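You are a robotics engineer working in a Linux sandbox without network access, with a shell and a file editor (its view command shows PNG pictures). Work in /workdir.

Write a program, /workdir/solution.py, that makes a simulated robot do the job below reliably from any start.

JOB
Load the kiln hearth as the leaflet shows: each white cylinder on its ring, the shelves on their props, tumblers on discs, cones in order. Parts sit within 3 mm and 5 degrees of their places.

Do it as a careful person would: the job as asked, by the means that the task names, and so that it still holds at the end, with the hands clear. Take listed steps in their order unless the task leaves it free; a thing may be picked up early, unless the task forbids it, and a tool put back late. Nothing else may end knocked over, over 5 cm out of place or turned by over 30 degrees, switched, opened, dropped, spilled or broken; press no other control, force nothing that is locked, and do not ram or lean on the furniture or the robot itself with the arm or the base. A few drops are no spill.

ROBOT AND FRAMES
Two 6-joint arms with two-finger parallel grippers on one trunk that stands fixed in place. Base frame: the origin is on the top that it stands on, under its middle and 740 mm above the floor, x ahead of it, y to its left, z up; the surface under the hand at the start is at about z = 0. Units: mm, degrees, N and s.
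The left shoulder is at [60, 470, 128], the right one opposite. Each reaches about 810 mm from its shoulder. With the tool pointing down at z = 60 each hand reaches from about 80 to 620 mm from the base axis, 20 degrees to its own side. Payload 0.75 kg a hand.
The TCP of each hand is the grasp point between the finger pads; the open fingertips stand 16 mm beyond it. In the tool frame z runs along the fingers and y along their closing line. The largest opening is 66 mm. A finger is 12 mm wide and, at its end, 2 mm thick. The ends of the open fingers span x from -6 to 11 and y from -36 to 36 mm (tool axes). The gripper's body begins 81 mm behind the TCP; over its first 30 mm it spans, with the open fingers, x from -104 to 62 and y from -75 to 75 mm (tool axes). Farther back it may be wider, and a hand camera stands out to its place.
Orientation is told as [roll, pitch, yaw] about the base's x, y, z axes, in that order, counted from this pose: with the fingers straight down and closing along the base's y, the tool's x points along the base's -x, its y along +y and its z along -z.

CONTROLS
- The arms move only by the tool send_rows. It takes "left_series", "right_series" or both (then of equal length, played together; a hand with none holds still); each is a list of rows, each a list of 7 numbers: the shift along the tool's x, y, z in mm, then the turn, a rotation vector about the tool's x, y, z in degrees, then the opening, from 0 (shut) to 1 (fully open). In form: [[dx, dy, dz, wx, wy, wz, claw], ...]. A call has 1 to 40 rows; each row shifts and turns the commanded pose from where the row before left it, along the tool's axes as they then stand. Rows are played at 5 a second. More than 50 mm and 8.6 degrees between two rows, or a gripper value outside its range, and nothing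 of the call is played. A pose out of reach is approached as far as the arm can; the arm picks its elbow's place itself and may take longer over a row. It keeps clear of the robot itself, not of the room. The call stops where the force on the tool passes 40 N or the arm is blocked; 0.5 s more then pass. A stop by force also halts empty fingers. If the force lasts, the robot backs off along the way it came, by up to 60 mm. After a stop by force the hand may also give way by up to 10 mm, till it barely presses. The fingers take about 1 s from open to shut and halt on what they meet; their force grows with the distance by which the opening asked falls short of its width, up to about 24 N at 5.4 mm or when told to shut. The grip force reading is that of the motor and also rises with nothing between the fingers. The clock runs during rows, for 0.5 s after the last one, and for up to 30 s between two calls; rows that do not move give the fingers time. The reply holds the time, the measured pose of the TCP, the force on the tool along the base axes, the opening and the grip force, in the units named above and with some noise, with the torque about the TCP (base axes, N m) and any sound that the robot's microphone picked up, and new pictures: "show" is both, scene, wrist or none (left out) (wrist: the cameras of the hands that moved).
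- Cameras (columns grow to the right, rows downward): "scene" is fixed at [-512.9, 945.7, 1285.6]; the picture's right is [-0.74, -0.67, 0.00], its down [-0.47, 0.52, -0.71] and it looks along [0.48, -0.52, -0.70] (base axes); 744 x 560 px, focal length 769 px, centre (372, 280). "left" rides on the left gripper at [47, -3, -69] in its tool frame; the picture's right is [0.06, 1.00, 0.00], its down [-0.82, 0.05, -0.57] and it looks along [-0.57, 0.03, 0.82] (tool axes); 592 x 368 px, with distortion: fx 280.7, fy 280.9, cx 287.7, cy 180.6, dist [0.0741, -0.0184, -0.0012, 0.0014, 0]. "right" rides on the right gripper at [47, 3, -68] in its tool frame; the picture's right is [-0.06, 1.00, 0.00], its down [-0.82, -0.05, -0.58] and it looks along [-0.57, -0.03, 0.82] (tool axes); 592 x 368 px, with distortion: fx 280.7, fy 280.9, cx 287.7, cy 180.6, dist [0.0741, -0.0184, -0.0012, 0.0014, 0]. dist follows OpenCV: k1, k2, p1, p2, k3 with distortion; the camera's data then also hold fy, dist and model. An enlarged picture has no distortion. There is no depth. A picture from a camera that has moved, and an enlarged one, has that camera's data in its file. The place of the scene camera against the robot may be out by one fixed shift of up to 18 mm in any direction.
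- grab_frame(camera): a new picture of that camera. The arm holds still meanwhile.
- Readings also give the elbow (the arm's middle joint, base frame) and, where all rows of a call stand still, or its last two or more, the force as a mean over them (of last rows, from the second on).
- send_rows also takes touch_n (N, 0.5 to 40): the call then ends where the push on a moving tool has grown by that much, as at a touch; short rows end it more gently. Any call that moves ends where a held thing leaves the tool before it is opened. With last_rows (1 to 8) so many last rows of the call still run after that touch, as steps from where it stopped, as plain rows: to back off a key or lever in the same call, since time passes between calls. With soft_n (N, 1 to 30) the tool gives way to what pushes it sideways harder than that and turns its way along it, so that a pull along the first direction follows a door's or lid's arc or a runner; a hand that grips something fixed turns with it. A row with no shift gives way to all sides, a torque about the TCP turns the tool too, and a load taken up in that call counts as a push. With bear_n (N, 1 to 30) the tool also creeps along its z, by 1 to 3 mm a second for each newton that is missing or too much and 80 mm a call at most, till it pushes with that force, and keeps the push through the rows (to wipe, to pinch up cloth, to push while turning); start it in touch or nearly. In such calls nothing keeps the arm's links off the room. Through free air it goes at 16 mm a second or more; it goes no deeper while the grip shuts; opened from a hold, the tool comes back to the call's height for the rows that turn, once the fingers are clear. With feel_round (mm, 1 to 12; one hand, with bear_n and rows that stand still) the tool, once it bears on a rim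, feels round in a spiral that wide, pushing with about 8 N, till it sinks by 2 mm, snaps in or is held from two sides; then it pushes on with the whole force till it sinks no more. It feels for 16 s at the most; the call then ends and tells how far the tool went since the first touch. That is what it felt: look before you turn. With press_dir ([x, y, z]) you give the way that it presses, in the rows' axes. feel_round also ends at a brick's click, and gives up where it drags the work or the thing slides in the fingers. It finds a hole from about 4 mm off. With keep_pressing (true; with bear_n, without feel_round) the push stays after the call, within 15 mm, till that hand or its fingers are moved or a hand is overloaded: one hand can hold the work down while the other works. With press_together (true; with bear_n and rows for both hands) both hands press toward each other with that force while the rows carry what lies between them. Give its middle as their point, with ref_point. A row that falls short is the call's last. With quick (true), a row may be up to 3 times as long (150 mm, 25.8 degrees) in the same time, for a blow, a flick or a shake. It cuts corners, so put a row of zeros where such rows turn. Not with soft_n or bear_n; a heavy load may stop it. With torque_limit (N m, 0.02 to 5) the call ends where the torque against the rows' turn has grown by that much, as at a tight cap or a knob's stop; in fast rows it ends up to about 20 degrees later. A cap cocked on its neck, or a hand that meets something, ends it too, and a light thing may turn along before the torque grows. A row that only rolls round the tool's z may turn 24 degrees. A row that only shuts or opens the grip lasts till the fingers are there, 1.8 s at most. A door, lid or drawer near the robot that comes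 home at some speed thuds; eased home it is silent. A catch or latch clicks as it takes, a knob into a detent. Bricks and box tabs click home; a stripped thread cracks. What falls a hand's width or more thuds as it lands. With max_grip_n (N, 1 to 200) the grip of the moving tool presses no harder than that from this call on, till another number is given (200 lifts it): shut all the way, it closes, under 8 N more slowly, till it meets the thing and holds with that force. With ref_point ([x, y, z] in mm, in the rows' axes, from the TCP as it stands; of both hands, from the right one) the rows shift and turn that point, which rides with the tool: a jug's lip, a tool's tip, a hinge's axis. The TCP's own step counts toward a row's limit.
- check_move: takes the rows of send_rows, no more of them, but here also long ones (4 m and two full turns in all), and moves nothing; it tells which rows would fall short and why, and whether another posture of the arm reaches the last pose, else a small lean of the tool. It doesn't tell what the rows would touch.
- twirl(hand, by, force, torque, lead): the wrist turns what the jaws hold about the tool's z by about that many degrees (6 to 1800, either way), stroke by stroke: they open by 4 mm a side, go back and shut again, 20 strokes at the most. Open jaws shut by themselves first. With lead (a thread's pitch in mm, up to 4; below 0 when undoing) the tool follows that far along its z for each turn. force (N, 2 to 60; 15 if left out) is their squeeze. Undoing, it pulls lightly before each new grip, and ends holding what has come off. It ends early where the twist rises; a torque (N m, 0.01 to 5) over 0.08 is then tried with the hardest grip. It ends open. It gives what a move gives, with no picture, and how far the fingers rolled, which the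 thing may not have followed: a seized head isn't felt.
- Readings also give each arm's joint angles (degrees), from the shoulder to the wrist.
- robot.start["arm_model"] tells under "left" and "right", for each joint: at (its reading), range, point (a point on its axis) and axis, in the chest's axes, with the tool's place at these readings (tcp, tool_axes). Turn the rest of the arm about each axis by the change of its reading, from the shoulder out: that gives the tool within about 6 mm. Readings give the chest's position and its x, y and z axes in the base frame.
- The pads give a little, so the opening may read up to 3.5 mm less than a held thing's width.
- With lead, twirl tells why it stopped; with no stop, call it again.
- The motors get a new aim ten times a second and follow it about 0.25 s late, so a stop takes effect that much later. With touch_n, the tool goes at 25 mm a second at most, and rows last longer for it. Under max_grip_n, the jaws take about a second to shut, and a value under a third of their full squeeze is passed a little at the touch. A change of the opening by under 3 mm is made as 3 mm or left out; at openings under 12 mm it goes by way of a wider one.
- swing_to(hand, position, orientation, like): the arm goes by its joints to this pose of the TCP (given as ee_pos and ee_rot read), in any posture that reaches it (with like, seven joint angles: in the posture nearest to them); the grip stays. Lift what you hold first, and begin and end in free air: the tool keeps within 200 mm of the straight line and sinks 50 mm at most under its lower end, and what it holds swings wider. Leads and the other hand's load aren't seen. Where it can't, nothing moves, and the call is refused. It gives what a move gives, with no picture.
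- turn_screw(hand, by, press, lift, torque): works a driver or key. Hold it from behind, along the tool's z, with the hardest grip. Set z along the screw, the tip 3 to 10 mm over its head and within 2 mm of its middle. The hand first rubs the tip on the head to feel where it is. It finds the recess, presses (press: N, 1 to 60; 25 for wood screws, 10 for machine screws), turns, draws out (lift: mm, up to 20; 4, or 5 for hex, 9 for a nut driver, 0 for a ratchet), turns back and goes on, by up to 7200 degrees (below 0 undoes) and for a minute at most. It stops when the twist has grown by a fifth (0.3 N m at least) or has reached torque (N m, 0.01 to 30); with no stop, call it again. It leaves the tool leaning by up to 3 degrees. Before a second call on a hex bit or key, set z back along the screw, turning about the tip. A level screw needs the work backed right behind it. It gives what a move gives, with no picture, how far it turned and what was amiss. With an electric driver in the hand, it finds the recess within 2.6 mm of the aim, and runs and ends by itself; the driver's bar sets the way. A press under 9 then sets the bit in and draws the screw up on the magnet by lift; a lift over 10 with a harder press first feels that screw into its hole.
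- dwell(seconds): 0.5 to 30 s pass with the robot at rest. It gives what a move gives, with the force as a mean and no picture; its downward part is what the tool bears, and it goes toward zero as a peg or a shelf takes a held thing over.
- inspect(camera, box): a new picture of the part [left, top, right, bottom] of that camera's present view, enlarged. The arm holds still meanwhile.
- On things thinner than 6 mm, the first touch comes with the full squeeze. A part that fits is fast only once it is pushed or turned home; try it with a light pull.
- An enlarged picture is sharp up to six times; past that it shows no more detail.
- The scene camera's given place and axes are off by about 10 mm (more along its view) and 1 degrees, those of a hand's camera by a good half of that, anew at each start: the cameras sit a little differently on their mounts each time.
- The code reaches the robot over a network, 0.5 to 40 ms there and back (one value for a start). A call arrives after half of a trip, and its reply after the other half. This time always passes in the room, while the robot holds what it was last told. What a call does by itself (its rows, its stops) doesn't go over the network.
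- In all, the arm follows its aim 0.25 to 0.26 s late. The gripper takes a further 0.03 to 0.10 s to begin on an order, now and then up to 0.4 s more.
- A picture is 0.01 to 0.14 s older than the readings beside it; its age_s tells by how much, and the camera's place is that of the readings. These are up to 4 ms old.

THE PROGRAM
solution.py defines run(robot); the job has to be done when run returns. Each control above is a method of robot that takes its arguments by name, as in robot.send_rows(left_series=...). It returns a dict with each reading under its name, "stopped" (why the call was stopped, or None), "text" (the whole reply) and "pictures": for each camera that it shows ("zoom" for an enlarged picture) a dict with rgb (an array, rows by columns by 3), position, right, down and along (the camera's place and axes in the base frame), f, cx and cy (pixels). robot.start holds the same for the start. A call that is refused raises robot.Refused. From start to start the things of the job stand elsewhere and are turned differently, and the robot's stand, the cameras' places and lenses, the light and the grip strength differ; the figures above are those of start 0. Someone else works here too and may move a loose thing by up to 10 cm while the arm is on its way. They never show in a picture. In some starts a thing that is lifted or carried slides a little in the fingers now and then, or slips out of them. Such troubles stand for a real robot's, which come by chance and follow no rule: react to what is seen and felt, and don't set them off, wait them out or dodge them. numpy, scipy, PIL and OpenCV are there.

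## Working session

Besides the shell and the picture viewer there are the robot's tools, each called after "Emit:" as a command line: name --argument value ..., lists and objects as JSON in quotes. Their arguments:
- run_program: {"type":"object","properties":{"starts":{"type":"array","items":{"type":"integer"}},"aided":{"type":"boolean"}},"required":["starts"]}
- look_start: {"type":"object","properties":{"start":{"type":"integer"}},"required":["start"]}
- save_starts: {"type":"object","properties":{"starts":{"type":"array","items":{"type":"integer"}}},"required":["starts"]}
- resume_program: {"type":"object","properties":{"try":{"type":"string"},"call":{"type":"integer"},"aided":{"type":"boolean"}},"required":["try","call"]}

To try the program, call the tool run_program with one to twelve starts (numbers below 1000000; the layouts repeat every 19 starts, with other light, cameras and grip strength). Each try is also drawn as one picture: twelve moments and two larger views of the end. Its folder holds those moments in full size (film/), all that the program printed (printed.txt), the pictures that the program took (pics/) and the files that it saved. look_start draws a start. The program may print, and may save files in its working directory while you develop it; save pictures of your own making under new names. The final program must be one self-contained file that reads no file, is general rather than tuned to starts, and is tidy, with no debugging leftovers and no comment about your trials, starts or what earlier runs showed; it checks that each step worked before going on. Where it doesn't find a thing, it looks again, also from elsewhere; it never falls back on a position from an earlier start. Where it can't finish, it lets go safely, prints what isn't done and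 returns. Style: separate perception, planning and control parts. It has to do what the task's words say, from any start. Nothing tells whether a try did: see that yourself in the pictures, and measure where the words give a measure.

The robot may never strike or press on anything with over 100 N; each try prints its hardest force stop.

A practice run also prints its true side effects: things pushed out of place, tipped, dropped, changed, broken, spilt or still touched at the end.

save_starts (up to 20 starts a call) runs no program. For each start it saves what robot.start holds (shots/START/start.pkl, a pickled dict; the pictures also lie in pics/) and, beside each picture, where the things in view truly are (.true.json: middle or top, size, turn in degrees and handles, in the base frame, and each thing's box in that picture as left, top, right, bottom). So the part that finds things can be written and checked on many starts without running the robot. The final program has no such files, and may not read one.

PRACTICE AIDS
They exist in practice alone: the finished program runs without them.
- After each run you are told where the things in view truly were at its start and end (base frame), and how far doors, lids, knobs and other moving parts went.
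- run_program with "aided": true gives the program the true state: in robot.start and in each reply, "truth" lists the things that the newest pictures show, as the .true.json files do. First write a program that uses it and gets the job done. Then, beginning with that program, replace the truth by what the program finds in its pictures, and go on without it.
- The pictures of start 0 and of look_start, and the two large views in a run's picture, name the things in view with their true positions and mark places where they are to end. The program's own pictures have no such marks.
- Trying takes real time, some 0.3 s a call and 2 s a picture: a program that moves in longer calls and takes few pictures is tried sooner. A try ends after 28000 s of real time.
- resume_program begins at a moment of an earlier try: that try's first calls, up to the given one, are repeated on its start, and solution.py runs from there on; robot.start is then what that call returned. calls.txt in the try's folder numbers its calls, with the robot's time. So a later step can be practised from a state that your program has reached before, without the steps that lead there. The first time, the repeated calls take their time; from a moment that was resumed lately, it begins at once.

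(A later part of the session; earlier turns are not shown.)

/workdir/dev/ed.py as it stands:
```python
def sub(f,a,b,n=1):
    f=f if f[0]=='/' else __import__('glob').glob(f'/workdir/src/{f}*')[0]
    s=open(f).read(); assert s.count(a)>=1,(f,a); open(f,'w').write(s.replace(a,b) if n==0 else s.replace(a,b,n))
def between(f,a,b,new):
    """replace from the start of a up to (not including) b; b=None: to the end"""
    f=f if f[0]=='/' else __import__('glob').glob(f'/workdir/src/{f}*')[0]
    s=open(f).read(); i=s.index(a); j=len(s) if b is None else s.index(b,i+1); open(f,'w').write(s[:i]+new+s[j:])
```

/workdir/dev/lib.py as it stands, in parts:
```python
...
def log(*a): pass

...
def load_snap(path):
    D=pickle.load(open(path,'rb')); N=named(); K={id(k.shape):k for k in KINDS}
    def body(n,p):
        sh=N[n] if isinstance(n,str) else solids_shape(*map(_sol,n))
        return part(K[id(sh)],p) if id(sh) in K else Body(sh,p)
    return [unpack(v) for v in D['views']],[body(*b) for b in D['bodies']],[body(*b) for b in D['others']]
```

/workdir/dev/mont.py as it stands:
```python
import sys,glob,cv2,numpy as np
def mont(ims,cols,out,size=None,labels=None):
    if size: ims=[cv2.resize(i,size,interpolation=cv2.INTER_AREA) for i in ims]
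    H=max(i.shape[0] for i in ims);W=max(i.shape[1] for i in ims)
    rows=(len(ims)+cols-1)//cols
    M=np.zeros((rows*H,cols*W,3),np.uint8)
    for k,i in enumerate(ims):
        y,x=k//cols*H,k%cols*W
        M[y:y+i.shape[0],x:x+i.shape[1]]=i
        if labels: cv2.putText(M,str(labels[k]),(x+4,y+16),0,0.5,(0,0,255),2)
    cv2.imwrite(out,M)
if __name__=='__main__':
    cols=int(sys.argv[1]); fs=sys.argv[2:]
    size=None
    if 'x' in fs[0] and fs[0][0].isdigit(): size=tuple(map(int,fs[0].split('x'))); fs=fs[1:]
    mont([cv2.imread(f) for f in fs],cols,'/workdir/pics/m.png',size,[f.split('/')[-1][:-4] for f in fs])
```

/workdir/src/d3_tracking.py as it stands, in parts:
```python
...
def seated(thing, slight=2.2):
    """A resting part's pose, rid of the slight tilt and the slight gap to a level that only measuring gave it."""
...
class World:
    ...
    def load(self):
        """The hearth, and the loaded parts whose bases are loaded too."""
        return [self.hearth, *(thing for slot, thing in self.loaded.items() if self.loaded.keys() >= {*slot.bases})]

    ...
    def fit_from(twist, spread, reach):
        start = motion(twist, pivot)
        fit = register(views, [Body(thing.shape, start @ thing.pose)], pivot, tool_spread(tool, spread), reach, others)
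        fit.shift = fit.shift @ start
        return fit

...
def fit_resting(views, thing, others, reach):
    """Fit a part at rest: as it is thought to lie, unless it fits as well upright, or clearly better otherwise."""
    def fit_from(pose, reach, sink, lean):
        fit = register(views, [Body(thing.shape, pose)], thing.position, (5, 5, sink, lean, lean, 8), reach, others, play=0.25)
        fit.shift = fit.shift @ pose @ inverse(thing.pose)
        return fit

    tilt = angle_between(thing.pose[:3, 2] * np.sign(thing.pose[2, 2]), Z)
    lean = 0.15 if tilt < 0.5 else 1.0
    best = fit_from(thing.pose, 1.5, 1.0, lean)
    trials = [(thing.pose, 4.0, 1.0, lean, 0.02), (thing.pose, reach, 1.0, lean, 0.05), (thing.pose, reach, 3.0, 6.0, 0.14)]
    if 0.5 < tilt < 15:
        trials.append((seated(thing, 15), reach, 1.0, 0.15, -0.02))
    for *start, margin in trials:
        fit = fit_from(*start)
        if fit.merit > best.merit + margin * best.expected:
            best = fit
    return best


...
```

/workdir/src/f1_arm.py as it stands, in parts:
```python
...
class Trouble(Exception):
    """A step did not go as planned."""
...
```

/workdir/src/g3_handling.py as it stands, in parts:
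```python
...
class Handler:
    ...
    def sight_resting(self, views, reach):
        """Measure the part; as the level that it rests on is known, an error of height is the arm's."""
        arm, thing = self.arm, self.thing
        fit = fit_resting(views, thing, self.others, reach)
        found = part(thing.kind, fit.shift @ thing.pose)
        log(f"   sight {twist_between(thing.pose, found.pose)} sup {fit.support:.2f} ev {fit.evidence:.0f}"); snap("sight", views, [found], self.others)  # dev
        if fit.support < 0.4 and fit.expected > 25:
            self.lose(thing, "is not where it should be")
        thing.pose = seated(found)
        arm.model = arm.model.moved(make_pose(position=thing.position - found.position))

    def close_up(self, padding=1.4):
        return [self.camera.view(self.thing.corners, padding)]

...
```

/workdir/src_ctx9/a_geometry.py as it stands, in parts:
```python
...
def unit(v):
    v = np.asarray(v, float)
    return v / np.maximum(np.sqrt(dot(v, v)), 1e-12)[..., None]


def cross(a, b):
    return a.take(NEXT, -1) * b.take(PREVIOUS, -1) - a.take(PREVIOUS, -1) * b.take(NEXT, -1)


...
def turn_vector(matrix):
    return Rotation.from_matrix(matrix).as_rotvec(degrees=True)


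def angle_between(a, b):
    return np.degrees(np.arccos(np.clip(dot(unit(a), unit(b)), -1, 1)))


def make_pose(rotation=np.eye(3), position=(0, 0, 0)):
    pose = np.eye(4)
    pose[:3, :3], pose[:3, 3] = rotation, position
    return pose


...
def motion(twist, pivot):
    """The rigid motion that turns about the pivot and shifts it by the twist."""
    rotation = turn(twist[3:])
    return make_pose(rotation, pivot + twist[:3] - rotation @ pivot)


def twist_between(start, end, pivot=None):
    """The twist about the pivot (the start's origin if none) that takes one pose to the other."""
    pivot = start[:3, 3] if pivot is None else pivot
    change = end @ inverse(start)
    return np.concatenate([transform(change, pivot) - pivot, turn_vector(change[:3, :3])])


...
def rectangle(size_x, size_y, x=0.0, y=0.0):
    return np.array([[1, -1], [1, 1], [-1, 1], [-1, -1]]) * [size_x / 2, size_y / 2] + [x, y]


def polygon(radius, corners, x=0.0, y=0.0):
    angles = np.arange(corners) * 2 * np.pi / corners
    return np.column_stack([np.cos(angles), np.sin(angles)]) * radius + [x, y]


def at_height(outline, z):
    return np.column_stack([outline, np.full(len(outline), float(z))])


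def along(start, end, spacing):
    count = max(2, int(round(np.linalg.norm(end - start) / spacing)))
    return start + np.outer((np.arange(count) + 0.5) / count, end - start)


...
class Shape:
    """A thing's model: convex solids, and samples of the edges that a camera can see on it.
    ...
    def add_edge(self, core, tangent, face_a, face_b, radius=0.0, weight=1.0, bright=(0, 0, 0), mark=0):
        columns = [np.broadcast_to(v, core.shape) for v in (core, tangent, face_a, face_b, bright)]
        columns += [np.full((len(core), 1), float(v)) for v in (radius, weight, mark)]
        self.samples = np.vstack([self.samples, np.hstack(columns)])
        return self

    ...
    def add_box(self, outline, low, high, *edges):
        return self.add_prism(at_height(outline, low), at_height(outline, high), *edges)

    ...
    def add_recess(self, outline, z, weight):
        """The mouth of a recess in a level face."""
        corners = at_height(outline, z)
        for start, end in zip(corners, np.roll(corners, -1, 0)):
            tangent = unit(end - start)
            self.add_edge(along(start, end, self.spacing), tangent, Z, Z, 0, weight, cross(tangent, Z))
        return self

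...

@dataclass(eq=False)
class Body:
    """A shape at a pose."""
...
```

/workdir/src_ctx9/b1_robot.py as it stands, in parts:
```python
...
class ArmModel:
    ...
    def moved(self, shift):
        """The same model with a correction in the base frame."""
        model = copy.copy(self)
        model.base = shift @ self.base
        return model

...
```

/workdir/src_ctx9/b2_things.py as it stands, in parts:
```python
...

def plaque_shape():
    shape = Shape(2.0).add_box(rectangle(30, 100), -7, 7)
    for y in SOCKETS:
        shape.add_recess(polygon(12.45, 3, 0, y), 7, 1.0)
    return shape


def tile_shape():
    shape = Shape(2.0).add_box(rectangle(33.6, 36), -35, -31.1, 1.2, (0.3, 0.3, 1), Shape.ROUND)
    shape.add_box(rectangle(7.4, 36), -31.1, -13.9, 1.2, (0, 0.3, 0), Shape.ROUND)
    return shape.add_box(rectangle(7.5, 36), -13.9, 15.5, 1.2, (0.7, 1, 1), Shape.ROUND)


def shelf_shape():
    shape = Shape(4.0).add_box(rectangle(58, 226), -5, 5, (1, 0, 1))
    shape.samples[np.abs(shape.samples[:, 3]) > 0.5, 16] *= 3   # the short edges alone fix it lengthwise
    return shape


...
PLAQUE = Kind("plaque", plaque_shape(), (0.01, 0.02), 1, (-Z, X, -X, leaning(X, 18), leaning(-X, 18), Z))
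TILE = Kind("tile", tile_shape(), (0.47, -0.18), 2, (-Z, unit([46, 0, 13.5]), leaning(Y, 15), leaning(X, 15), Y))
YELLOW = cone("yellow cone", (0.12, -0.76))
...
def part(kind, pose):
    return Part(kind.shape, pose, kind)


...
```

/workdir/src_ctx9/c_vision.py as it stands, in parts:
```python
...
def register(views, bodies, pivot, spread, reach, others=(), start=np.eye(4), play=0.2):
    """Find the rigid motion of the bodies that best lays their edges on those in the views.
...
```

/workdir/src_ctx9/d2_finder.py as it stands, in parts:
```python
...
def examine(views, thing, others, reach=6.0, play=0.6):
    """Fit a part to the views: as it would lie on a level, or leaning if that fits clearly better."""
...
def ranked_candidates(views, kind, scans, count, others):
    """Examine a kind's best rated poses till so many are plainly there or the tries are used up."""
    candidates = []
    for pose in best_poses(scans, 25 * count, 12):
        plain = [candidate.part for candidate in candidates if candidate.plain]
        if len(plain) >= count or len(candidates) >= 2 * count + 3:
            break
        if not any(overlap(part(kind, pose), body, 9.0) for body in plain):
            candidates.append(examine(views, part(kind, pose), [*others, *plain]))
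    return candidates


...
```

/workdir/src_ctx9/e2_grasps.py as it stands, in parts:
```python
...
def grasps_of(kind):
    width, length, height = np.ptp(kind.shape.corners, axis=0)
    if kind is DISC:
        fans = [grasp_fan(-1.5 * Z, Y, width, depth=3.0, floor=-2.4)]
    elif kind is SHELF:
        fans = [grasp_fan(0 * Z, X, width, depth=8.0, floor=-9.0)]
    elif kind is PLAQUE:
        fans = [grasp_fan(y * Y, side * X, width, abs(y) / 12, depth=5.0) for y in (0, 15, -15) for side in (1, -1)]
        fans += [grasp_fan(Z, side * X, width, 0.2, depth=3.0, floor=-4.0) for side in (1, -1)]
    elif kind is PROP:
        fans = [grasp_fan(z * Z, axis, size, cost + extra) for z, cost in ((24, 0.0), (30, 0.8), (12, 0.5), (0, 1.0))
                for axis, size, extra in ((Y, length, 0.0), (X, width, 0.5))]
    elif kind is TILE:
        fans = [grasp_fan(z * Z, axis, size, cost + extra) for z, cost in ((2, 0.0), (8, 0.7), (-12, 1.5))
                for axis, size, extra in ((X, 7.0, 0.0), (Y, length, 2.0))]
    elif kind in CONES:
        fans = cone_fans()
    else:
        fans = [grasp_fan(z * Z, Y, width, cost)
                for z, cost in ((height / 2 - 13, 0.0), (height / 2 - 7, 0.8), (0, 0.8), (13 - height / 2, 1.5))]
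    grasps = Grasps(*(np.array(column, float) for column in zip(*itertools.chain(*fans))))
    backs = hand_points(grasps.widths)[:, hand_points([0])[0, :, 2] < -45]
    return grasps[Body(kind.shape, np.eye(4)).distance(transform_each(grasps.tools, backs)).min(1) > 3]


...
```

View /workdir/pics/m.png

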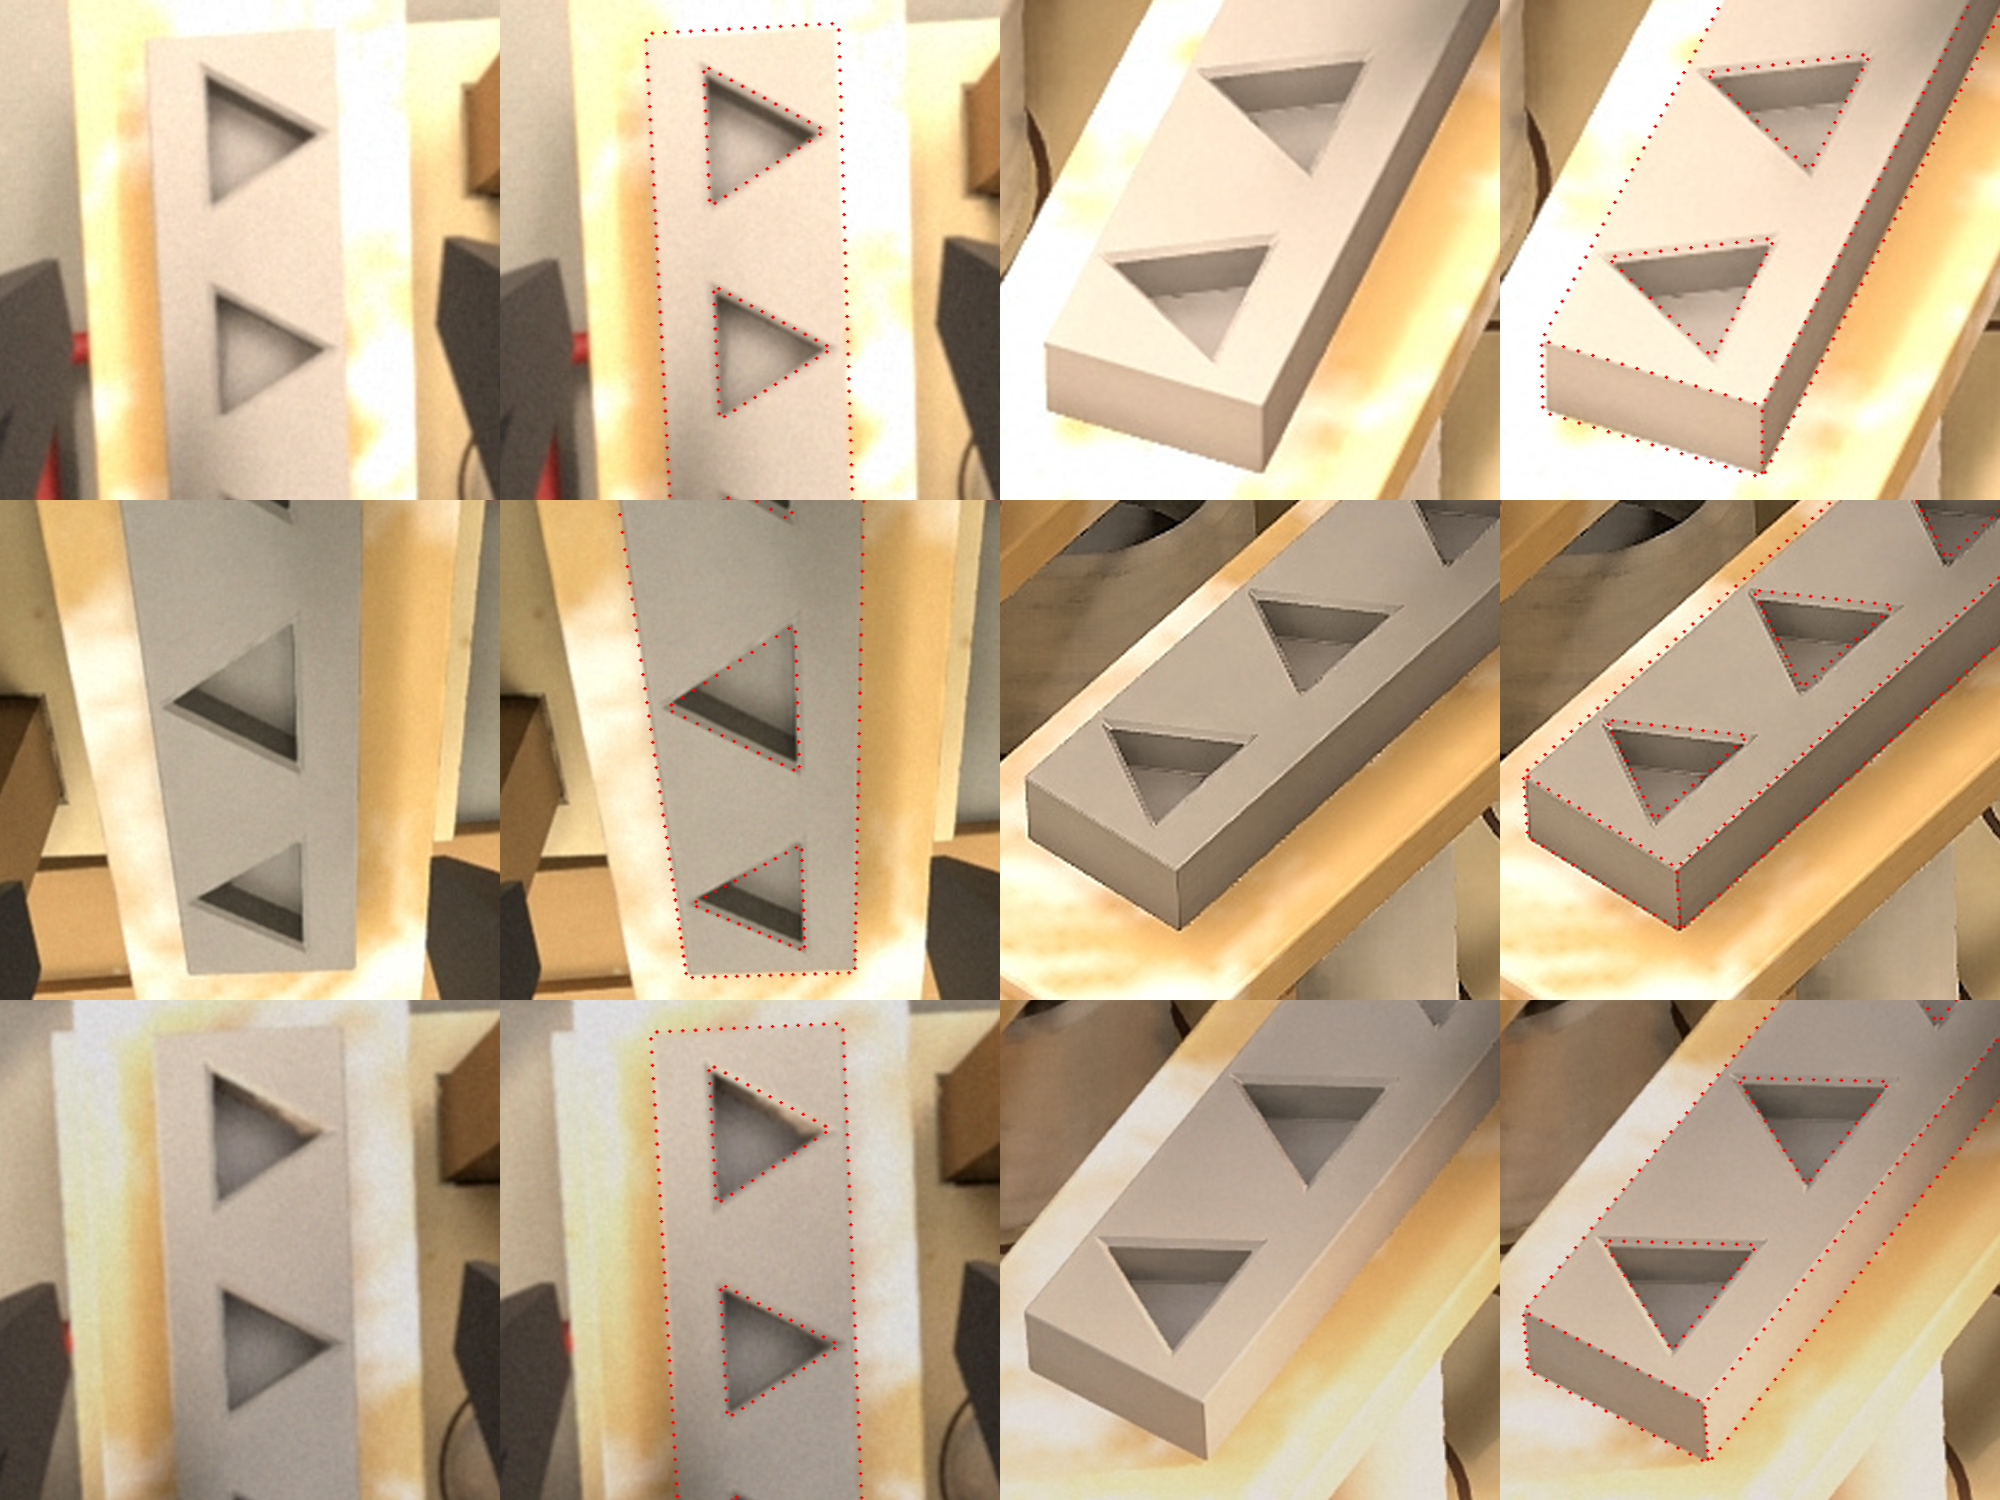

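```bash
cd /workdir/dev; cat > plaq.py <<'EOF'
from lib import *
import glob,re
S=[]
for d in sorted(glob.glob('/workdir/runs/030*')+glob.glob('/workdir/runs/029*')+glob.glob('/workdir/runs/028*')):
    n=[int(re.match(r'\[(\d+)',l)[1]) for l in open(d+'/log.txt') if 'RESULT plaque' in l][0]
    V,B,O=load_snap(f'{d}/snap/{n:04d}_sight.pkl'); t=B[0]; t.pose=seated(t)
    for v in V: v.blanked[:]=0
    S.append((V,t.pose,[o for o in O if np.linalg.norm(o.position-t.position)<130]))
def plain(r,z,w=30,l=100):
    s=Shape(2.0).add_box(rectangle(w,l),-7,7)
    for y in SOCKETS: s.add_recess(polygon(r,3,0,y),z,1.0)
    return s
def cham(r,c,bright=True):
    s=Shape(2.0).add_box(rectangle(30,100),-7,7)
    for y in SOCKETS:
        corners=at_height(polygon(r,3,0,y),7)
        for a,b in zip(corners,np.roll(corners,-1,0)):
            t=unit(b-a); out=cross(t,Z)
            s.add_edge(along(a,b,2.0)+c*(out-Z),t,Z,-out,c,1.0,out*bright)
    return s
def ev(name,sh):
    R=[]
    for V,pose,O in S:
        b=Body(sh,pose); row=[]
        for vs,sink in ((V,2),(V[:1],2),(V[:1],.02),(V[1:],.02)):
            f=register(vs,[b],pose[:3,3],(3,3,sink,.1,.1,2),2.0,O,play=0.25); row.append([*twist_between(pose,f.shift@pose)[:3],f.support])
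        R.append(row)
    R=np.array(R); d=R[:,2,:2]-R[:,3,:2]
    print(name,'sup %.3f hand %.3f scene %.3f'%(R[:,0,3].mean(),R[:,1,3].mean(),R[:,3,3].mean()),'z both %.2f hand %.2f'%(R[:,0,2].mean(),R[:,1,2].mean()),'hand-scene',np.round(d.mean(0),2).tolist(),np.round(d.std(0),2).tolist(),flush=True)
ev('old',plain(12.45,7))
ev('box only',Shape(2.0).add_box(rectangle(30,100),-7,7))
for r,z in ((12.45,6.3),(12.0,6.3),(12.0,5.8),(11.6,5.8),(12.4,5.8)): ev(f'plain {r} {z}',plain(r,z))
for r,c in ((11.6,1.0),(12,1.0),(12,0.7),(11.6,1.3),(11.2,1.3)): ev(f'cham {r} {c}',cham(r,c))
EOF
python plaq.py
```

```text
old sup 0.711 hand 0.768 scene 0.712 z both -0.76 hand -1.54 hand-scene [0.36, -0.01] [0.35, 0.68]
box only sup 0.798 hand 0.845 scene 0.833 z both -0.61 hand -1.40 hand-scene [0.21, -0.15] [0.34, 0.61]
plain 12.45 6.3 sup 0.755 hand 0.794 scene 0.786 z both -0.63 hand -1.45 hand-scene [0.27, 0.08] [0.34, 0.65]
plain 12.0 6.3 sup 0.776 hand 0.846 scene 0.810 z both -0.63 hand -1.22 hand-scene [0.24, -0.06] [0.37, 0.62]
plain 12.0 5.8 sup 0.774 hand 0.845 scene 0.818 z both -0.43 hand -1.14 hand-scene [0.16, 0.07] [0.37, 0.45]
plain 11.6 5.8 sup 0.745 hand 0.801 scene 0.786 z both -0.53 hand -1.09 hand-scene [0.12, -0.06] [0.34, 0.49]
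plain 12.4 5.8 sup 0.758 hand 0.812 scene 0.795 z both -0.53 hand -1.33 hand-scene [0.22, 0.14] [0.35, 0.54]
cham 11.6 1.0 sup 0.775 hand 0.842 scene 0.818 z both -0.51 hand -1.32 hand-scene [0.19, 0.07] [0.31, 0.45]
cham 12 1.0 sup 0.759 hand 0.796 scene 0.814 z both -0.55 hand -1.33 hand-scene [0.22, 0.03] [0.33, 0.49]
cham 12 0.7 sup 0.750 hand 0.789 scene 0.791 z both -0.63 hand -1.35 hand-scene [0.3, 0.07] [0.35, 0.54]
cham 11.6 1.3 sup 0.769 hand 0.838 scene 0.800 z both -0.44 hand -1.12 hand-scene [0.13, 0.1] [0.35, 0.5]
cham 11.2 1.3 sup 0.757 hand 0.812 scene 0.792 z both -0.44 hand -1.24 hand-scene [0.15, 0.05] [0.35, 0.48]
```

```bash
cd /workdir/dev; sed -i '/^ev(.old/,$d' plaq.py; cat >> plaq.py <<'EOF'
for r,z,w,l in ((12,6,30,100),(12,6,29.7,99.7),(12,6,29.5,99.5),(11.9,6,29.7,100),(11.9,6,29.7,99.4)): ev(f'plain {r} {z} {w} {l}',plain(r,z,w,l))
EOF
python plaq.py
```

```text
plain 12 6 30 100 sup 0.780 hand 0.847 scene 0.823 z both -0.50 hand -1.16 hand-scene [0.19, 0.02] [0.37, 0.51]
plain 12 6 29.7 99.7 sup 0.799 hand 0.844 scene 0.854 z both -0.44 hand -0.66 hand-scene [0.22, 0.04] [0.35, 0.52]
plain 12 6 29.5 99.5 sup 0.785 hand 0.825 scene 0.837 z both -0.37 hand -0.28 hand-scene [0.23, 0.05] [0.35, 0.53]
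plain 11.9 6 29.7 100 sup 0.790 hand 0.840 scene 0.848 z both -0.43 hand -0.84 hand-scene [0.21, 0.01] [0.35, 0.5]
plain 11.9 6 29.7 99.4 sup 0.794 hand 0.839 scene 0.845 z both -0.47 hand -0.44 hand-scene [0.22, 0.03] [0.36, 0.52]
```

```bash
cd /workdir/dev; python - <<'EOF'
from ed import *
between('b2','def plaque_shape','def shelf_shape','''def plaque_shape():
    shape = Shape(2.0).add_box(rectangle(29.7, 99.7), -7, 7)
    for y in SOCKETS:
        shape.add_recess(polygon(12.0, 3, 0, y), 6, 1.0)   # the lower edge of its bevel
    return shape


def tile_shape():
    shape = Shape(2.0).add_box(rectangle(33.8, 35.9), -35, -28.2, 1.2, (0.3, 0.3, 1), Shape.ROUND)
    shape.add_box(rectangle(7.1, 35.9), -28.2, -11, 1.2, (0, 0.3, 0), Shape.ROUND)
    return shape.add_box(rectangle(7.2, 35.9), -11, 19, 1.2, (0.7, 1, 1), Shape.ROUND)


''')
sub('b2','unit([46, 0, 13.5])','unit([47.2, 0, 13.3])')
sub('e2','((2, 0.0), (8, 0.7), (-12, 1.5))','((5, 0.0), (11, 0.7), (-9, 1.5))')
sub('b2','''@dataclass(eq=False)
class Slot:''','''def twins(thing):
    """A cone's mirror images in its three faces; each shares so many edges with it that it is easily taken for it."""
    if thing.kind not in CONES:
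        return []
    foot, top = (np.array([-radius / 2, 0, z]) for radius, z in zip(CONE_RADII, (-30, 30)))
    flip = motion(np.append(np.zeros(3), 180 * unit(top - foot)), foot)
    return [part(thing.kind, pose) for pose in thing.pose @ thing.kind.symmetries @ flip]


@dataclass(eq=False)
class Slot:''')
sub('d2','''            candidates.append(examine(views, part(kind, pose), [*others, *plain]))
''','''            first = examine(views, part(kind, pose), [*others, *plain])
            rivals = [examine(views, twin, [*others, *plain], 3.0) for twin in twins(first.part) if first.fit.support > 0.35]
            candidates.append(max([first, *rivals], key=lambda candidate: candidate.fit.merit))
''')
sub('d3','''    for *start, margin in trials:
        fit = fit_from(*start)
        if fit.merit > best.merit + margin * best.expected:
            best = fit
    return best
''','''    trials += [(twin.pose, 3.0, 1.0, 1.0, 0.05) for twin in twins(thing) if thing not in others]
    for *start, margin in trials:
        fit = fit_from(*start)
        if fit.merit > best.merit + margin * best.expected:
            best = fit
    return best
'''.replace(' if thing not in others',''))
sub('g3','''        thing.pose = seated(found)
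        arm.model = arm.model.moved(make_pose(position=thing.position - found.position))
''','''        thing.pose = seated(found)
        if np.linalg.norm(turn_vector(fit.shift[:3, :3])) > 30 and thing.kind.turns:
            raise Trouble(f"the {thing.kind.name} is turned otherwise than it seemed")
        arm.model = arm.model.moved(make_pose(position=thing.position - found.position))
''')
EOF
cat > v6.py <<'EOF'
from lib import *
import glob,re
# twins on all cone sight snaps of recent runs
for d in sorted(glob.glob('/workdir/runs/030*')+glob.glob('/workdir/runs/029*')):
    out=[]
    for f in sorted(glob.glob(d+'/snap/*_sight.pkl')):
        D=pickle.load(open(f,'rb'))
        if not (isinstance(D['bodies'][0][0],str) and 'cone' in D['bodies'][0][0]): continue
        V,B,O=load_snap(f); t=B[0]; t.pose=seated(t)
        a=register(V,[t],t.position,(5,5,1,1,1,8),1.5,O,play=.25)
        b=max((register(V,[w],t.position,(5,5,1,1,1,8),3,O,play=.25) for w in twins(t)),key=lambda f:f.merit)
        fit=fit_resting(V,t,O,4.0); ang=np.linalg.norm(turn_vector(fit.shift[:3,:3]))
        out.append(f"{f[-14:-10]} {a.support:.2f}/{b.support:.2f}"+(f' FLIP {fit.support:.2f} tilt {angle_between((fit.shift@t.pose)[:3,2],Z):.0f}' if ang>30 else ''))
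    print(d[-7:],' | '.join(out),flush=True)
EOF
python v6.py
```

```text
start60 0758 0.90/0.58 | 0762 0.91/0.60 | 0766 0.89/0.51 | 0799 0.80/0.68 | 0801 0.91/0.54 | 0805 0.93/0.55 | 0810 0.92/0.55 | 0847 0.84/0.76 | 0849 0.90/0.59 | 0851 0.93/0.83 | 0855 0.91/0.88 | 0893 0.84/0.76
start61 1004 0.85/0.54 | 1008 0.87/0.55 | 1014 0.85/0.52 | 1018 0.87/0.54 | 1023 0.91/0.55 | 1027 0.92/0.54 | 1030 0.93/0.58 | 1063 0.86/0.53 | 1065 0.91/0.57 | 1069 0.95/0.65 | 1073 0.94/0.62 | 1107 0.87/0.56 | 1109 0.79/0.54 | 1111 0.92/0.55 | 1115 0.83/0.80 | 1146 0.83/0.90
start63 0759 0.93/0.56 | 0761 0.94/0.59 | 0766 0.98/0.62 | 0805 0.89/0.83 FLIP 0.83 tilt 5 | 0807 0.93/0.53 | 0811 0.89/0.52 | 0814 0.85/0.48 | 1029 0.80/0.59 | 1033 0.92/0.63 | 1036 0.90/0.75 | 1056 0.88/0.53 | 1058 0.88/0.82 | 1062 0.87/0.80 | 1067 0.86/0.75 | 1088 0.76/0.71 | 1129 0.81/0.46 | 1133 0.79/0.46 | 1137 0.85/0.79 | 1195 0.75/0.64 | 1197 0.72/0.72 | 1199 0.83/0.72 | 1204 0.84/0.73 | 1222 0.80/0.73 | 1224 0.60/0.71 | 1226 0.80/0.72 | 1228 0.81/0.71 | 1250 0.88/0.80 | 1253 0.88/0.81 | 1257 0.87/0.80 | 1262 0.85/0.77 | 1281 0.68/0.73 | 1283 0.70/0.68 | 1285 0.69/0.68 | 1289 0.75/0.70 | 1326 0.96/0.44 | 1328 0.85/0.55 | 1330 0.81/0.56 | 1333 0.86/0.60 | 1368 0.82/0.52
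start64 0810 0.93/0.53 | 0814 0.94/0.57 | 0818 0.94/0.57 | 0850 0.85/0.54 | 0852 0.89/0.52 | 0854 0.91/0.53 | 0858 0.94/0.72 | 0898 0.78/0.60 | 0900 0.93/0.55 | 0902 0.96/0.58 | 0906 0.95/0.56 | 0941 0.84/0.69
start67 0842 0.88/0.76 | 0846 0.85/0.79 | 0850 0.91/0.74 | 0871 0.83/0.70 | 0873 0.83/0.74 | 0877 0.82/0.74 | 0881 0.84/0.75 | 0918 0.95/0.56 | 0920 0.90/0.55 | 0922 0.94/0.63 | 0926 0.92/0.73 | 0961 0.84/0.69 | 0963 0.75/0.49 | 0965 0.87/0.57 | 0969 0.90/0.52 | 1006 0.87/0.64 | 1033 0.71/0.44 | 1037 0.94/0.60 | 1041 0.95/0.76 | 1059 0.93/0.57 | 1084 0.93/0.57 | 1086 0.95/0.57 | 1090 0.96/0.77 | 1144 0.73/0.58 | 1170 0.92/0.55 | 1172 0.92/0.83 | 1175 0.84/0.80 | 1204 0.76/0.70
start65 0929 0.87/0.51 | 0933 0.90/0.82 | 0938 0.90/0.54 | 0972 0.82/0.62 | 0974 0.91/0.57 | 0976 0.91/0.77 | 0978 0.89/0.79 | 1018 0.82/0.60 | 1020 0.87/0.51 | 1022 0.88/0.78 | 1026 0.89/0.65 | 1092 0.88/0.71
start66 0946 0.81/0.51 | 0950 0.80/0.50 | 0953 0.84/0.55 | 0986 0.86/0.65 | 0988 0.77/0.75 FLIP 0.75 tilt 0 | 0990 0.79/0.78 FLIP 0.78 tilt 0 | 0993 0.78/0.81 FLIP 0.81 tilt 1 | 1197 0.49/0.51 | 1249 0.34/0.77 FLIP 0.77 tilt 3 | 1267 0.86/0.52 | 1271 0.84/0.68 | 1273 0.84/0.77 | 1317 0.82/0.73 | 1319 0.92/0.52 | 1321 0.92/0.54 | 1324 0.94/0.64 | 1355 0.87/0.55
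start68 0802 0.87/0.47 | 0806 0.59/0.54 | 0810 0.95/0.70 | 0843 0.78/0.65 | 0845 0.94/0.56 | 0847 0.94/0.60 | 0850 0.94/0.67 | 0890 0.86/0.67 | 0892 0.84/0.49 | 0894 0.91/0.57 | 0897 0.94/0.67 | 0932 0.79/0.61
start70 0913 0.93/0.55 | 0915 0.93/0.56 | 0919 0.96/0.59 | 0957 0.82/0.65 | 0959 0.87/0.50 | 0963 0.86/0.50 | 0966 0.84/0.80 | 1002 0.73/0.61 | 1004 0.94/0.55 | 1006 0.94/0.56 | 1008 0.93/0.88 | 1047 0.84/0.67
start71 0785 0.91/0.54 | 0787 0.92/0.55 | 0790 0.95/0.63 | 0823 0.79/0.61 | 0825 0.79/0.66 | 0829 0.83/0.67 | 0832 0.83/0.62 | 0886 0.63/0.63 | 0888 0.83/0.53 | 0890 0.85/0.68 | 0892 0.90/0.72 | 0925 0.87/0.64
```

```bash
cd /workdir/dev; grep -n "def angle_between" -A4 ../src/a_geometry.py; python - <<'EOF'
from ed import *
between('b2','def twins','@dataclass(eq=False)\nclass Slot','''def twins(thing):
    """A cone's mirror images in its faces share many edges with it; these are the ones that would lean less than it."""
    def lean(pose):
        return min(angle_between(-(pose @ thing.kind.symmetries)[:, 2, :3], down).min() for down in thing.kind.rests[:2])

    if thing.kind not in CONES:
        return []
    foot, top = (np.array([-radius / 2, 0, z]) for radius, z in zip(CONE_RADII, (-30, 30)))
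    images = thing.pose @ thing.kind.symmetries @ motion(np.append(np.zeros(3), 180 * unit(top - foot)), foot)
    return [part(thing.kind, pose) for pose in images if lean(pose) < lean(thing.pose) - 2]


''')
EOF
python - <<'EOF'
import re
s=open('v6.py').read()
s=s.replace("        b=max((register(V,[w],t.position,(5,5,1,1,1,8),3,O,play=.25) for w in twins(t)),key=lambda f:f.merit)\n","        if not twins(t): continue\n        b=max((register(V,[w],t.position,(5,5,1,1,1,8),3,O,play=.25) for w in twins(t)),key=lambda f:f.merit)\n")
open('v6.py','w').write(s)
EOF
python v6.py
```

```text
50:def angle_between(a, b):
51-    return np.degrees(np.arccos(np.clip(dot(unit(a), unit(b)), -1, 1)))
52-
53-
54-def make_pose(rotation=np.eye(3), position=(0, 0, 0)):
start60 
start61 
start63 
start64 
start67 0842 0.88/0.76 | 0846 0.85/0.79 | 0850 0.91/0.74
start65 
start66 0988 0.77/0.75 FLIP 0.75 tilt 0 | 0990 0.79/0.78 FLIP 0.78 tilt 0 | 0993 0.78/0.81 FLIP 0.81 tilt 1 | 1197 0.49/0.51 | 1249 0.34/0.77 FLIP 0.77 tilt 3
start68 
start70 
start71 
```

Emit:
run_program --starts '[72,74,75,77,81]'

```text
start 72: the program ran to its end; ended at 1192 s after 1024 calls; force stops 0; side effects: none; picture: runs/031_start72/film.png
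truly, at the start (base frame, mm): kiln hearth middle [326.0, 43.0, 23.0], turned -90.0 degrees; shelf prop middle [293.0, 446.0, 47.0], turned -63.0 degrees; shelf prop middle [159.0, 281.0, 38.0], turned -17.0 degrees; shelf prop middle [228.0, 517.0, 38.0], turned -48.0 degrees; shelf prop middle [262.0, 255.0, 47.0], turned 39.0 degrees; narrow porcelain cylinder middle [632.0, -401.0, 30.0], turned 141.0 degrees; wide porcelain cylinder middle [641.0, -291.0, 24.0], turned 166.0 degrees; kiln shelf middle [462.0, 325.0, 22.0], turned -90.0 degrees; firing disc middle [81.0, -189.0, 4.0], turned 58.0 degrees; dipped tumbler middle [283.0, -152.0, 35.0], turned 57.0 degrees; kiln shelf middle [372.0, 325.0, 22.0], turned -90.0 degrees; firing disc middle [521.0, -482.0, 4.0], turned 0.0 degrees; dipped tumbler middle [382.0, -262.0, 35.0], turned -90.0 degrees; cone plaque middle [303.0, -292.0, 16.0], turned -90.0 degrees; witness cone middle [346.0, -390.0, 39.0], turned 58.0 degrees; witness cone middle [487.0, -98.0, 30.0], turned 96.0 degrees
truly, at the end (base frame, mm): kiln hearth middle [326.0, 43.0, 23.0], turned -90.0 degrees; shelf prop middle [385.0, 136.0, 79.0], turned -91.0 degrees; shelf prop middle [297.0, -50.0, 79.0], turned 90.0 degrees; shelf prop middle [299.0, 136.0, 79.0], turned -91.0 degrees; shelf prop middle [382.0, -51.0, 79.0], turned 89.0 degrees; narrow porcelain cylinder middle [297.0, 83.0, 76.0], turned -171.0 degrees; medium porcelain cylinder middle [298.0, 8.0, 73.0], turned 116.0 degrees; wide porcelain cylinder middle [384.0, 42.0, 70.0], turned -150.0 degrees; kiln shelf middle [298.0, 44.0, 121.0], turned 89.0 degrees; firing disc middle [384.0, -13.0, 130.0], turned -15.0 degrees; dipped tumbler middle [385.0, 96.0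, 160.0], turned -54.0 degrees; kiln shelf middle [385.0, 43.0, 121.0], turned 89.0 degrees; firing disc middle [385.0, 97.0, 130.0], turned 152.0 degrees; dipped tumbler middle [384.0, -12.0, 160.0], turned -163.0 degrees; cone plaque middle [300.0, 83.0, 133.0], turned -90.0 degrees; witness cone middle [299.0, 120.0, 161.0], turned 29.0 degrees
loaded 18

start 74: the program ran to its end; ended at 863 s after 823 calls; force stops 0; side effects: none; picture: runs/031_start74/film.png
truly, at the start (base frame, mm): kiln hearth middle [367.0, -66.0, 23.0], turned -93.0 degrees; shelf prop middle [291.0, 233.0, 47.0], turned 117.0 degrees; shelf prop middle [300.0, 156.0, 47.0], turned 27.0 degrees; shelf prop middle [155.0, 307.0, 38.0], turned 151.0 degrees; shelf prop middle [163.0, 69.0, 38.0], turned -32.0 degrees; narrow porcelain cylinder middle [447.0, -560.0, 30.0], turned -48.0 degrees; medium porcelain cylinder middle [220.0, -557.0, 27.0], turned 178.0 degrees; wide porcelain cylinder middle [114.0, -281.0, 24.0], turned 116.0 degrees; kiln shelf middle [462.0, 225.0, 22.0], turned -90.0 degrees; firing disc middle [567.0, -470.0, 4.0], turned 78.0 degrees; dipped tumbler middle [192.0, -389.0, 30.0], turned 172.0 degrees; kiln shelf middle [372.0, 225.0, 22.0], turned -90.0 degrees; firing disc middle [440.0, -272.0, 13.0], turned -155.0 degrees; dipped tumbler middle [382.0, -362.0, 35.0], turned -90.0 degrees; cone plaque middle [268.0, -266.0, 16.0], turned 116.0 degrees; witness cone middle [586.0, -333.0, 30.0], turned -45.0 degrees
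truly, at the end (base frame, mm): kiln hearth middle [367.0, -66.0, 23.0], turned -93.0 degrees; shelf prop middle [334.0, -159.0, 79.0], turned 87.0 degrees; shelf prop middle [431.0, 25.0, 79.0], turned -93.0 degrees; shelf prop middle [345.0, 29.0, 79.0], turned -93.0 degrees; shelf prop middle [419.0, -164.0, 79.0], turned -93.0 degrees; narrow porcelain cylinder middle [341.0, -25.0, 76.0], turned 73.0 degrees; medium porcelain cylinder middle [337.0, -99.0, 73.0], turned 118.0 degrees; wide porcelain cylinder middle [425.0, -69.0, 70.0], turned 41.0 degrees; kiln shelf middle [462.0, 225.0, 22.0], turned -90.0 degrees; firing disc middle [567.0, -470.0, 4.0], turned 78.0 degrees; dipped tumbler middle [192.0, -389.0, 30.0], turned 172.0 degrees; kiln shelf middle [372.0, 225.0, 22.0], turned -90.0 degrees; firing disc middle [440.0, -272.0, 13.0], turned -155.0 degrees; dipped tumbler middle [382.0, -362.0, 35.0], turned -90.0 degrees; cone plaque middle [268.0, -266.0, 16.0], turned 116.0 degrees; witness cone middle [586.0, -333.0, 30.0], turned -45.0 degrees
elf.choose(slot)
  File "/workdir/src/h_job.py", line 42, in choose
    raise Trouble(f"no {slot.kind.name} was found that the hands can take")
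lib.Trouble: no shelf was found that the hands can take

loaded 7

start 75: the program ran to its end; ended at 1217 s after 1087 calls; force stops 0; side effects: none; picture: runs/031_start75/film.png
truly, at the start (base frame, mm): kiln hearth middle [361.0, 38.0, 23.0], turned -88.0 degrees; shelf prop middle [288.0, 403.0, 47.0], turned 37.0 degrees; shelf prop middle [239.0, 539.0, 38.0], turned -16.0 degrees; shelf prop middle [278.0, 210.0, 47.0], turned 117.0 degrees; shelf prop middle [171.0, 288.0, 38.0], turned -133.0 degrees; narrow porcelain cylinder middle [178.0, -205.0, 30.0], turned -2.0 degrees; medium porcelain cylinder middle [254.0, -141.0, 36.0], turned -117.0 degrees; wide porcelain cylinder middle [469.0, -156.0, 33.0], turned -18.0 degrees; kiln shelf middle [462.0, 325.0, 22.0], turned -90.0 degrees; firing disc middle [76.0, -253.0, 4.0], turned -136.0 degrees; dipped tumbler middle [464.0, -259.0, 35.0], turned 118.0 degrees; kiln shelf middle [372.0, 325.0, 22.0], turned -90.0 degrees; firing disc middle [263.0, -415.0, 9.0], turned -165.0 degrees; dipped tumbler middle [382.0, -262.0, 35.0], turned -90.0 degrees; cone plaque middle [360.0, -477.0, 7.0], turned 118.0 degrees; witness cone middle [507.0, -461.0, 30.0], turned -139.0 degrees
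truly, at the end (base frame, mm): kiln hearth middle [361.0, 38.0, 23.0], turned -88.0 degrees; shelf prop middle [424.0, -52.0, 79.0], turned 93.0 degrees; shelf prop middle [329.0, 132.0, 79.0], turned -87.0 degrees; shelf prop middle [338.0, -57.0, 79.0], turned -88.0 degrees; shelf prop middle [416.0, 134.0, 79.0], turned 92.0 degrees; narrow porcelain cylinder middle [332.0, 77.0, 76.0], turned -44.0 degrees; medium porcelain cylinder middle [335.0, 2.0, 73.0], turned 179.0 degrees; wide porcelain cylinder middle [419.0, 41.0, 70.0], turned -24.0 degrees; kiln shelf middle [334.0, 37.0, 121.0], turned -87.0 degrees; firing disc middle [423.0, -14.0, 130.0], turned 134.0 degrees; dipped tumbler middle [418.0, 96.0, 160.0], turned 106.0 degrees; kiln shelf middle [421.0, 41.0, 121.0], turned -87.0 degrees; firing disc middle [418.0, 97.0, 130.0], turned 0.0 degrees; dipped tumbler middle [424.0, -14.0, 160.0], turned -139.0 degrees; cone plaque middle [332.0, 76.0, 133.0], turned -87.0 degrees; witness cone middle [330.0, 112.0, 161.0], turned 32.0 degrees
loaded 18

start 77: the program ran to its end; ended at 1082 s after 958 calls; force stops 0; side effects: none; picture: runs/031_start77/film.png
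truly, at the start (base frame, mm): kiln hearth middle [280.0, -112.0, 23.0], turned -93.0 degrees; shelf prop middle [249.0, 270.0, 47.0], turned -126.0 degrees; shelf prop middle [102.0, 160.0, 38.0], turned -15.0 degrees; shelf prop middle [181.0, 171.0, 47.0], turned -72.0 degrees; shelf prop middle [94.0, 255.0, 38.0], turned 10.0 degrees; narrow porcelain cylinder middle [109.0, -598.0, 30.0], turned -173.0 degrees; medium porcelain cylinder middle [592.0, -568.0, 27.0], turned 4.0 degrees; wide porcelain cylinder middle [255.0, -451.0, 33.0], turned 5.0 degrees; kiln shelf middle [412.0, 175.0, 22.0], turned -90.0 degrees; firing disc middle [62.0, -321.0, 4.0], turned -156.0 degrees; dipped tumbler middle [344.0, -351.0, 35.0], turned -169.0 degrees; kiln shelf middle [322.0, 175.0, 22.0], turned -90.0 degrees; firing disc middle [501.0, -464.0, 4.0], turned 176.0 degrees; dipped tumbler middle [332.0, -412.0, 35.0], turned -90.0 degrees; cone plaque middle [253.0, -347.0, 16.0], turned -66.0 degrees; witness cone middle [362.0, -587.0, 2.0], turned -175.0 degrees
truly, at the end (base frame, mm): kiln hearth middle [280.0, -112.0, 23.0], turned -93.0 degrees; shelf prop middle [247.0, -205.0, 79.0], turned -93.0 degrees; shelf prop middle [257.0, -17.0, 79.0], turned 87.0 degrees; shelf prop middle [333.0, -209.0, 79.0], turned -93.0 degrees; shelf prop middle [343.0, -21.0, 79.0], turned 87.0 degrees; narrow porcelain cylinder middle [254.0, -71.0, 76.0], turned 159.0 degrees; medium porcelain cylinder middle [250.0, -144.0, 73.0], turned 139.0 degrees; wide porcelain cylinder middle [338.0, -116.0, 70.0], turned -64.0 degrees; kiln shelf middle [339.0, -116.0, 121.0], turned -93.0 degrees; firing disc middle [336.0, -172.0, 130.0], turned 58.0 degrees; dipped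 tumbler middle [341.0, -61.0, 160.0], turned -175.0 degrees; kiln shelf middle [252.0, -111.0, 121.0], turned -93.0 degrees; firing disc middle [342.0, -61.0, 130.0], turned -28.0 degrees; dipped tumbler middle [336.0, -170.0, 160.0], turned -53.0 degrees; cone plaque middle [255.0, -71.0, 133.0], turned -93.0 degrees; witness cone middle [259.0, -37.0, 161.0], turned -93.0 degrees
loaded 18

start 81: the program ran to its end; ended at 1345 s after 1161 calls; force stops 0; side effects: none; picture: runs/031_start81/film.png
truly, at the start (base frame, mm): kiln hearth middle [340.0, 27.0, 23.0], turned -92.0 degrees; shelf prop middle [168.0, 243.0, 13.0], turned -117.0 degrees; shelf prop middle [272.0, 420.0, 47.0], turned 76.0 degrees; shelf prop middle [199.0, 537.0, 38.0], turned 162.0 degrees; shelf prop middle [298.0, 225.0, 47.0], turned 4.0 degrees; narrow porcelain cylinder middle [163.0, -167.0, 18.0], turned 88.0 degrees; medium porcelain cylinder middle [638.0, -260.0, 27.0], turned -88.0 degrees; wide porcelain cylinder middle [390.0, -154.0, 33.0], turned 0.0 degrees; kiln shelf middle [462.0, 325.0, 22.0], turned -90.0 degrees; firing disc middle [288.0, -216.0, 13.0], turned 31.0 degrees; dipped tumbler middle [567.0, -251.0, 26.0], turned -62.0 degrees; kiln shelf middle [372.0, 325.0, 22.0], turned -90.0 degrees; firing disc middle [442.0, -352.0, 13.0], turned 57.0 degrees; dipped tumbler middle [382.0, -262.0, 35.0], turned -90.0 degrees; cone plaque middle [96.0, -194.0, 7.0], turned -119.0 degrees; witness cone middle [411.0, -207.0, 39.0], turned 145.0 degrees
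truly, at the end (base frame, mm): kiln hearth middle [340.0, 27.0, 23.0], turned -92.0 degrees; shelf prop middle [316.0, 121.0, 79.0], turned 88.0 degrees; shelf prop middle [394.0, -68.0, 79.0], turned 88.0 degrees; shelf prop middle [401.0, 118.0, 79.0], turned -92.0 degrees; shelf prop middle [308.0, -65.0, 79.0], turned 88.0 degrees; narrow porcelain cylinder middle [313.0, 67.0, 76.0], turned -62.0 degrees; medium porcelain cylinder middle [311.0, -6.0, 73.0], turned -29.0 degrees; wide porcelain cylinder middle [399.0, 25.0, 70.0], turned -13.0 degrees; kiln shelf middle [312.0, 29.0, 121.0], turned -92.0 degrees; firing disc middle [396.0, -29.0, 130.0], turned -59.0 degrees; dipped tumbler middle [400.0, 80.0, 160.0], turned -81.0 degrees; kiln shelf middle [397.0, 25.0, 121.0], turned -92.0 degrees; firing disc middle [400.0, 80.0, 130.0], turned 60.0 degrees; dipped tumbler middle [396.0, -31.0, 160.0], turned -3.0 degrees; cone plaque middle [313.0, 67.0, 133.0], turned -92.0 degrees; witness cone middle [313.0, 99.0, 161.0], turned 148.0 degrees
loaded 18
```

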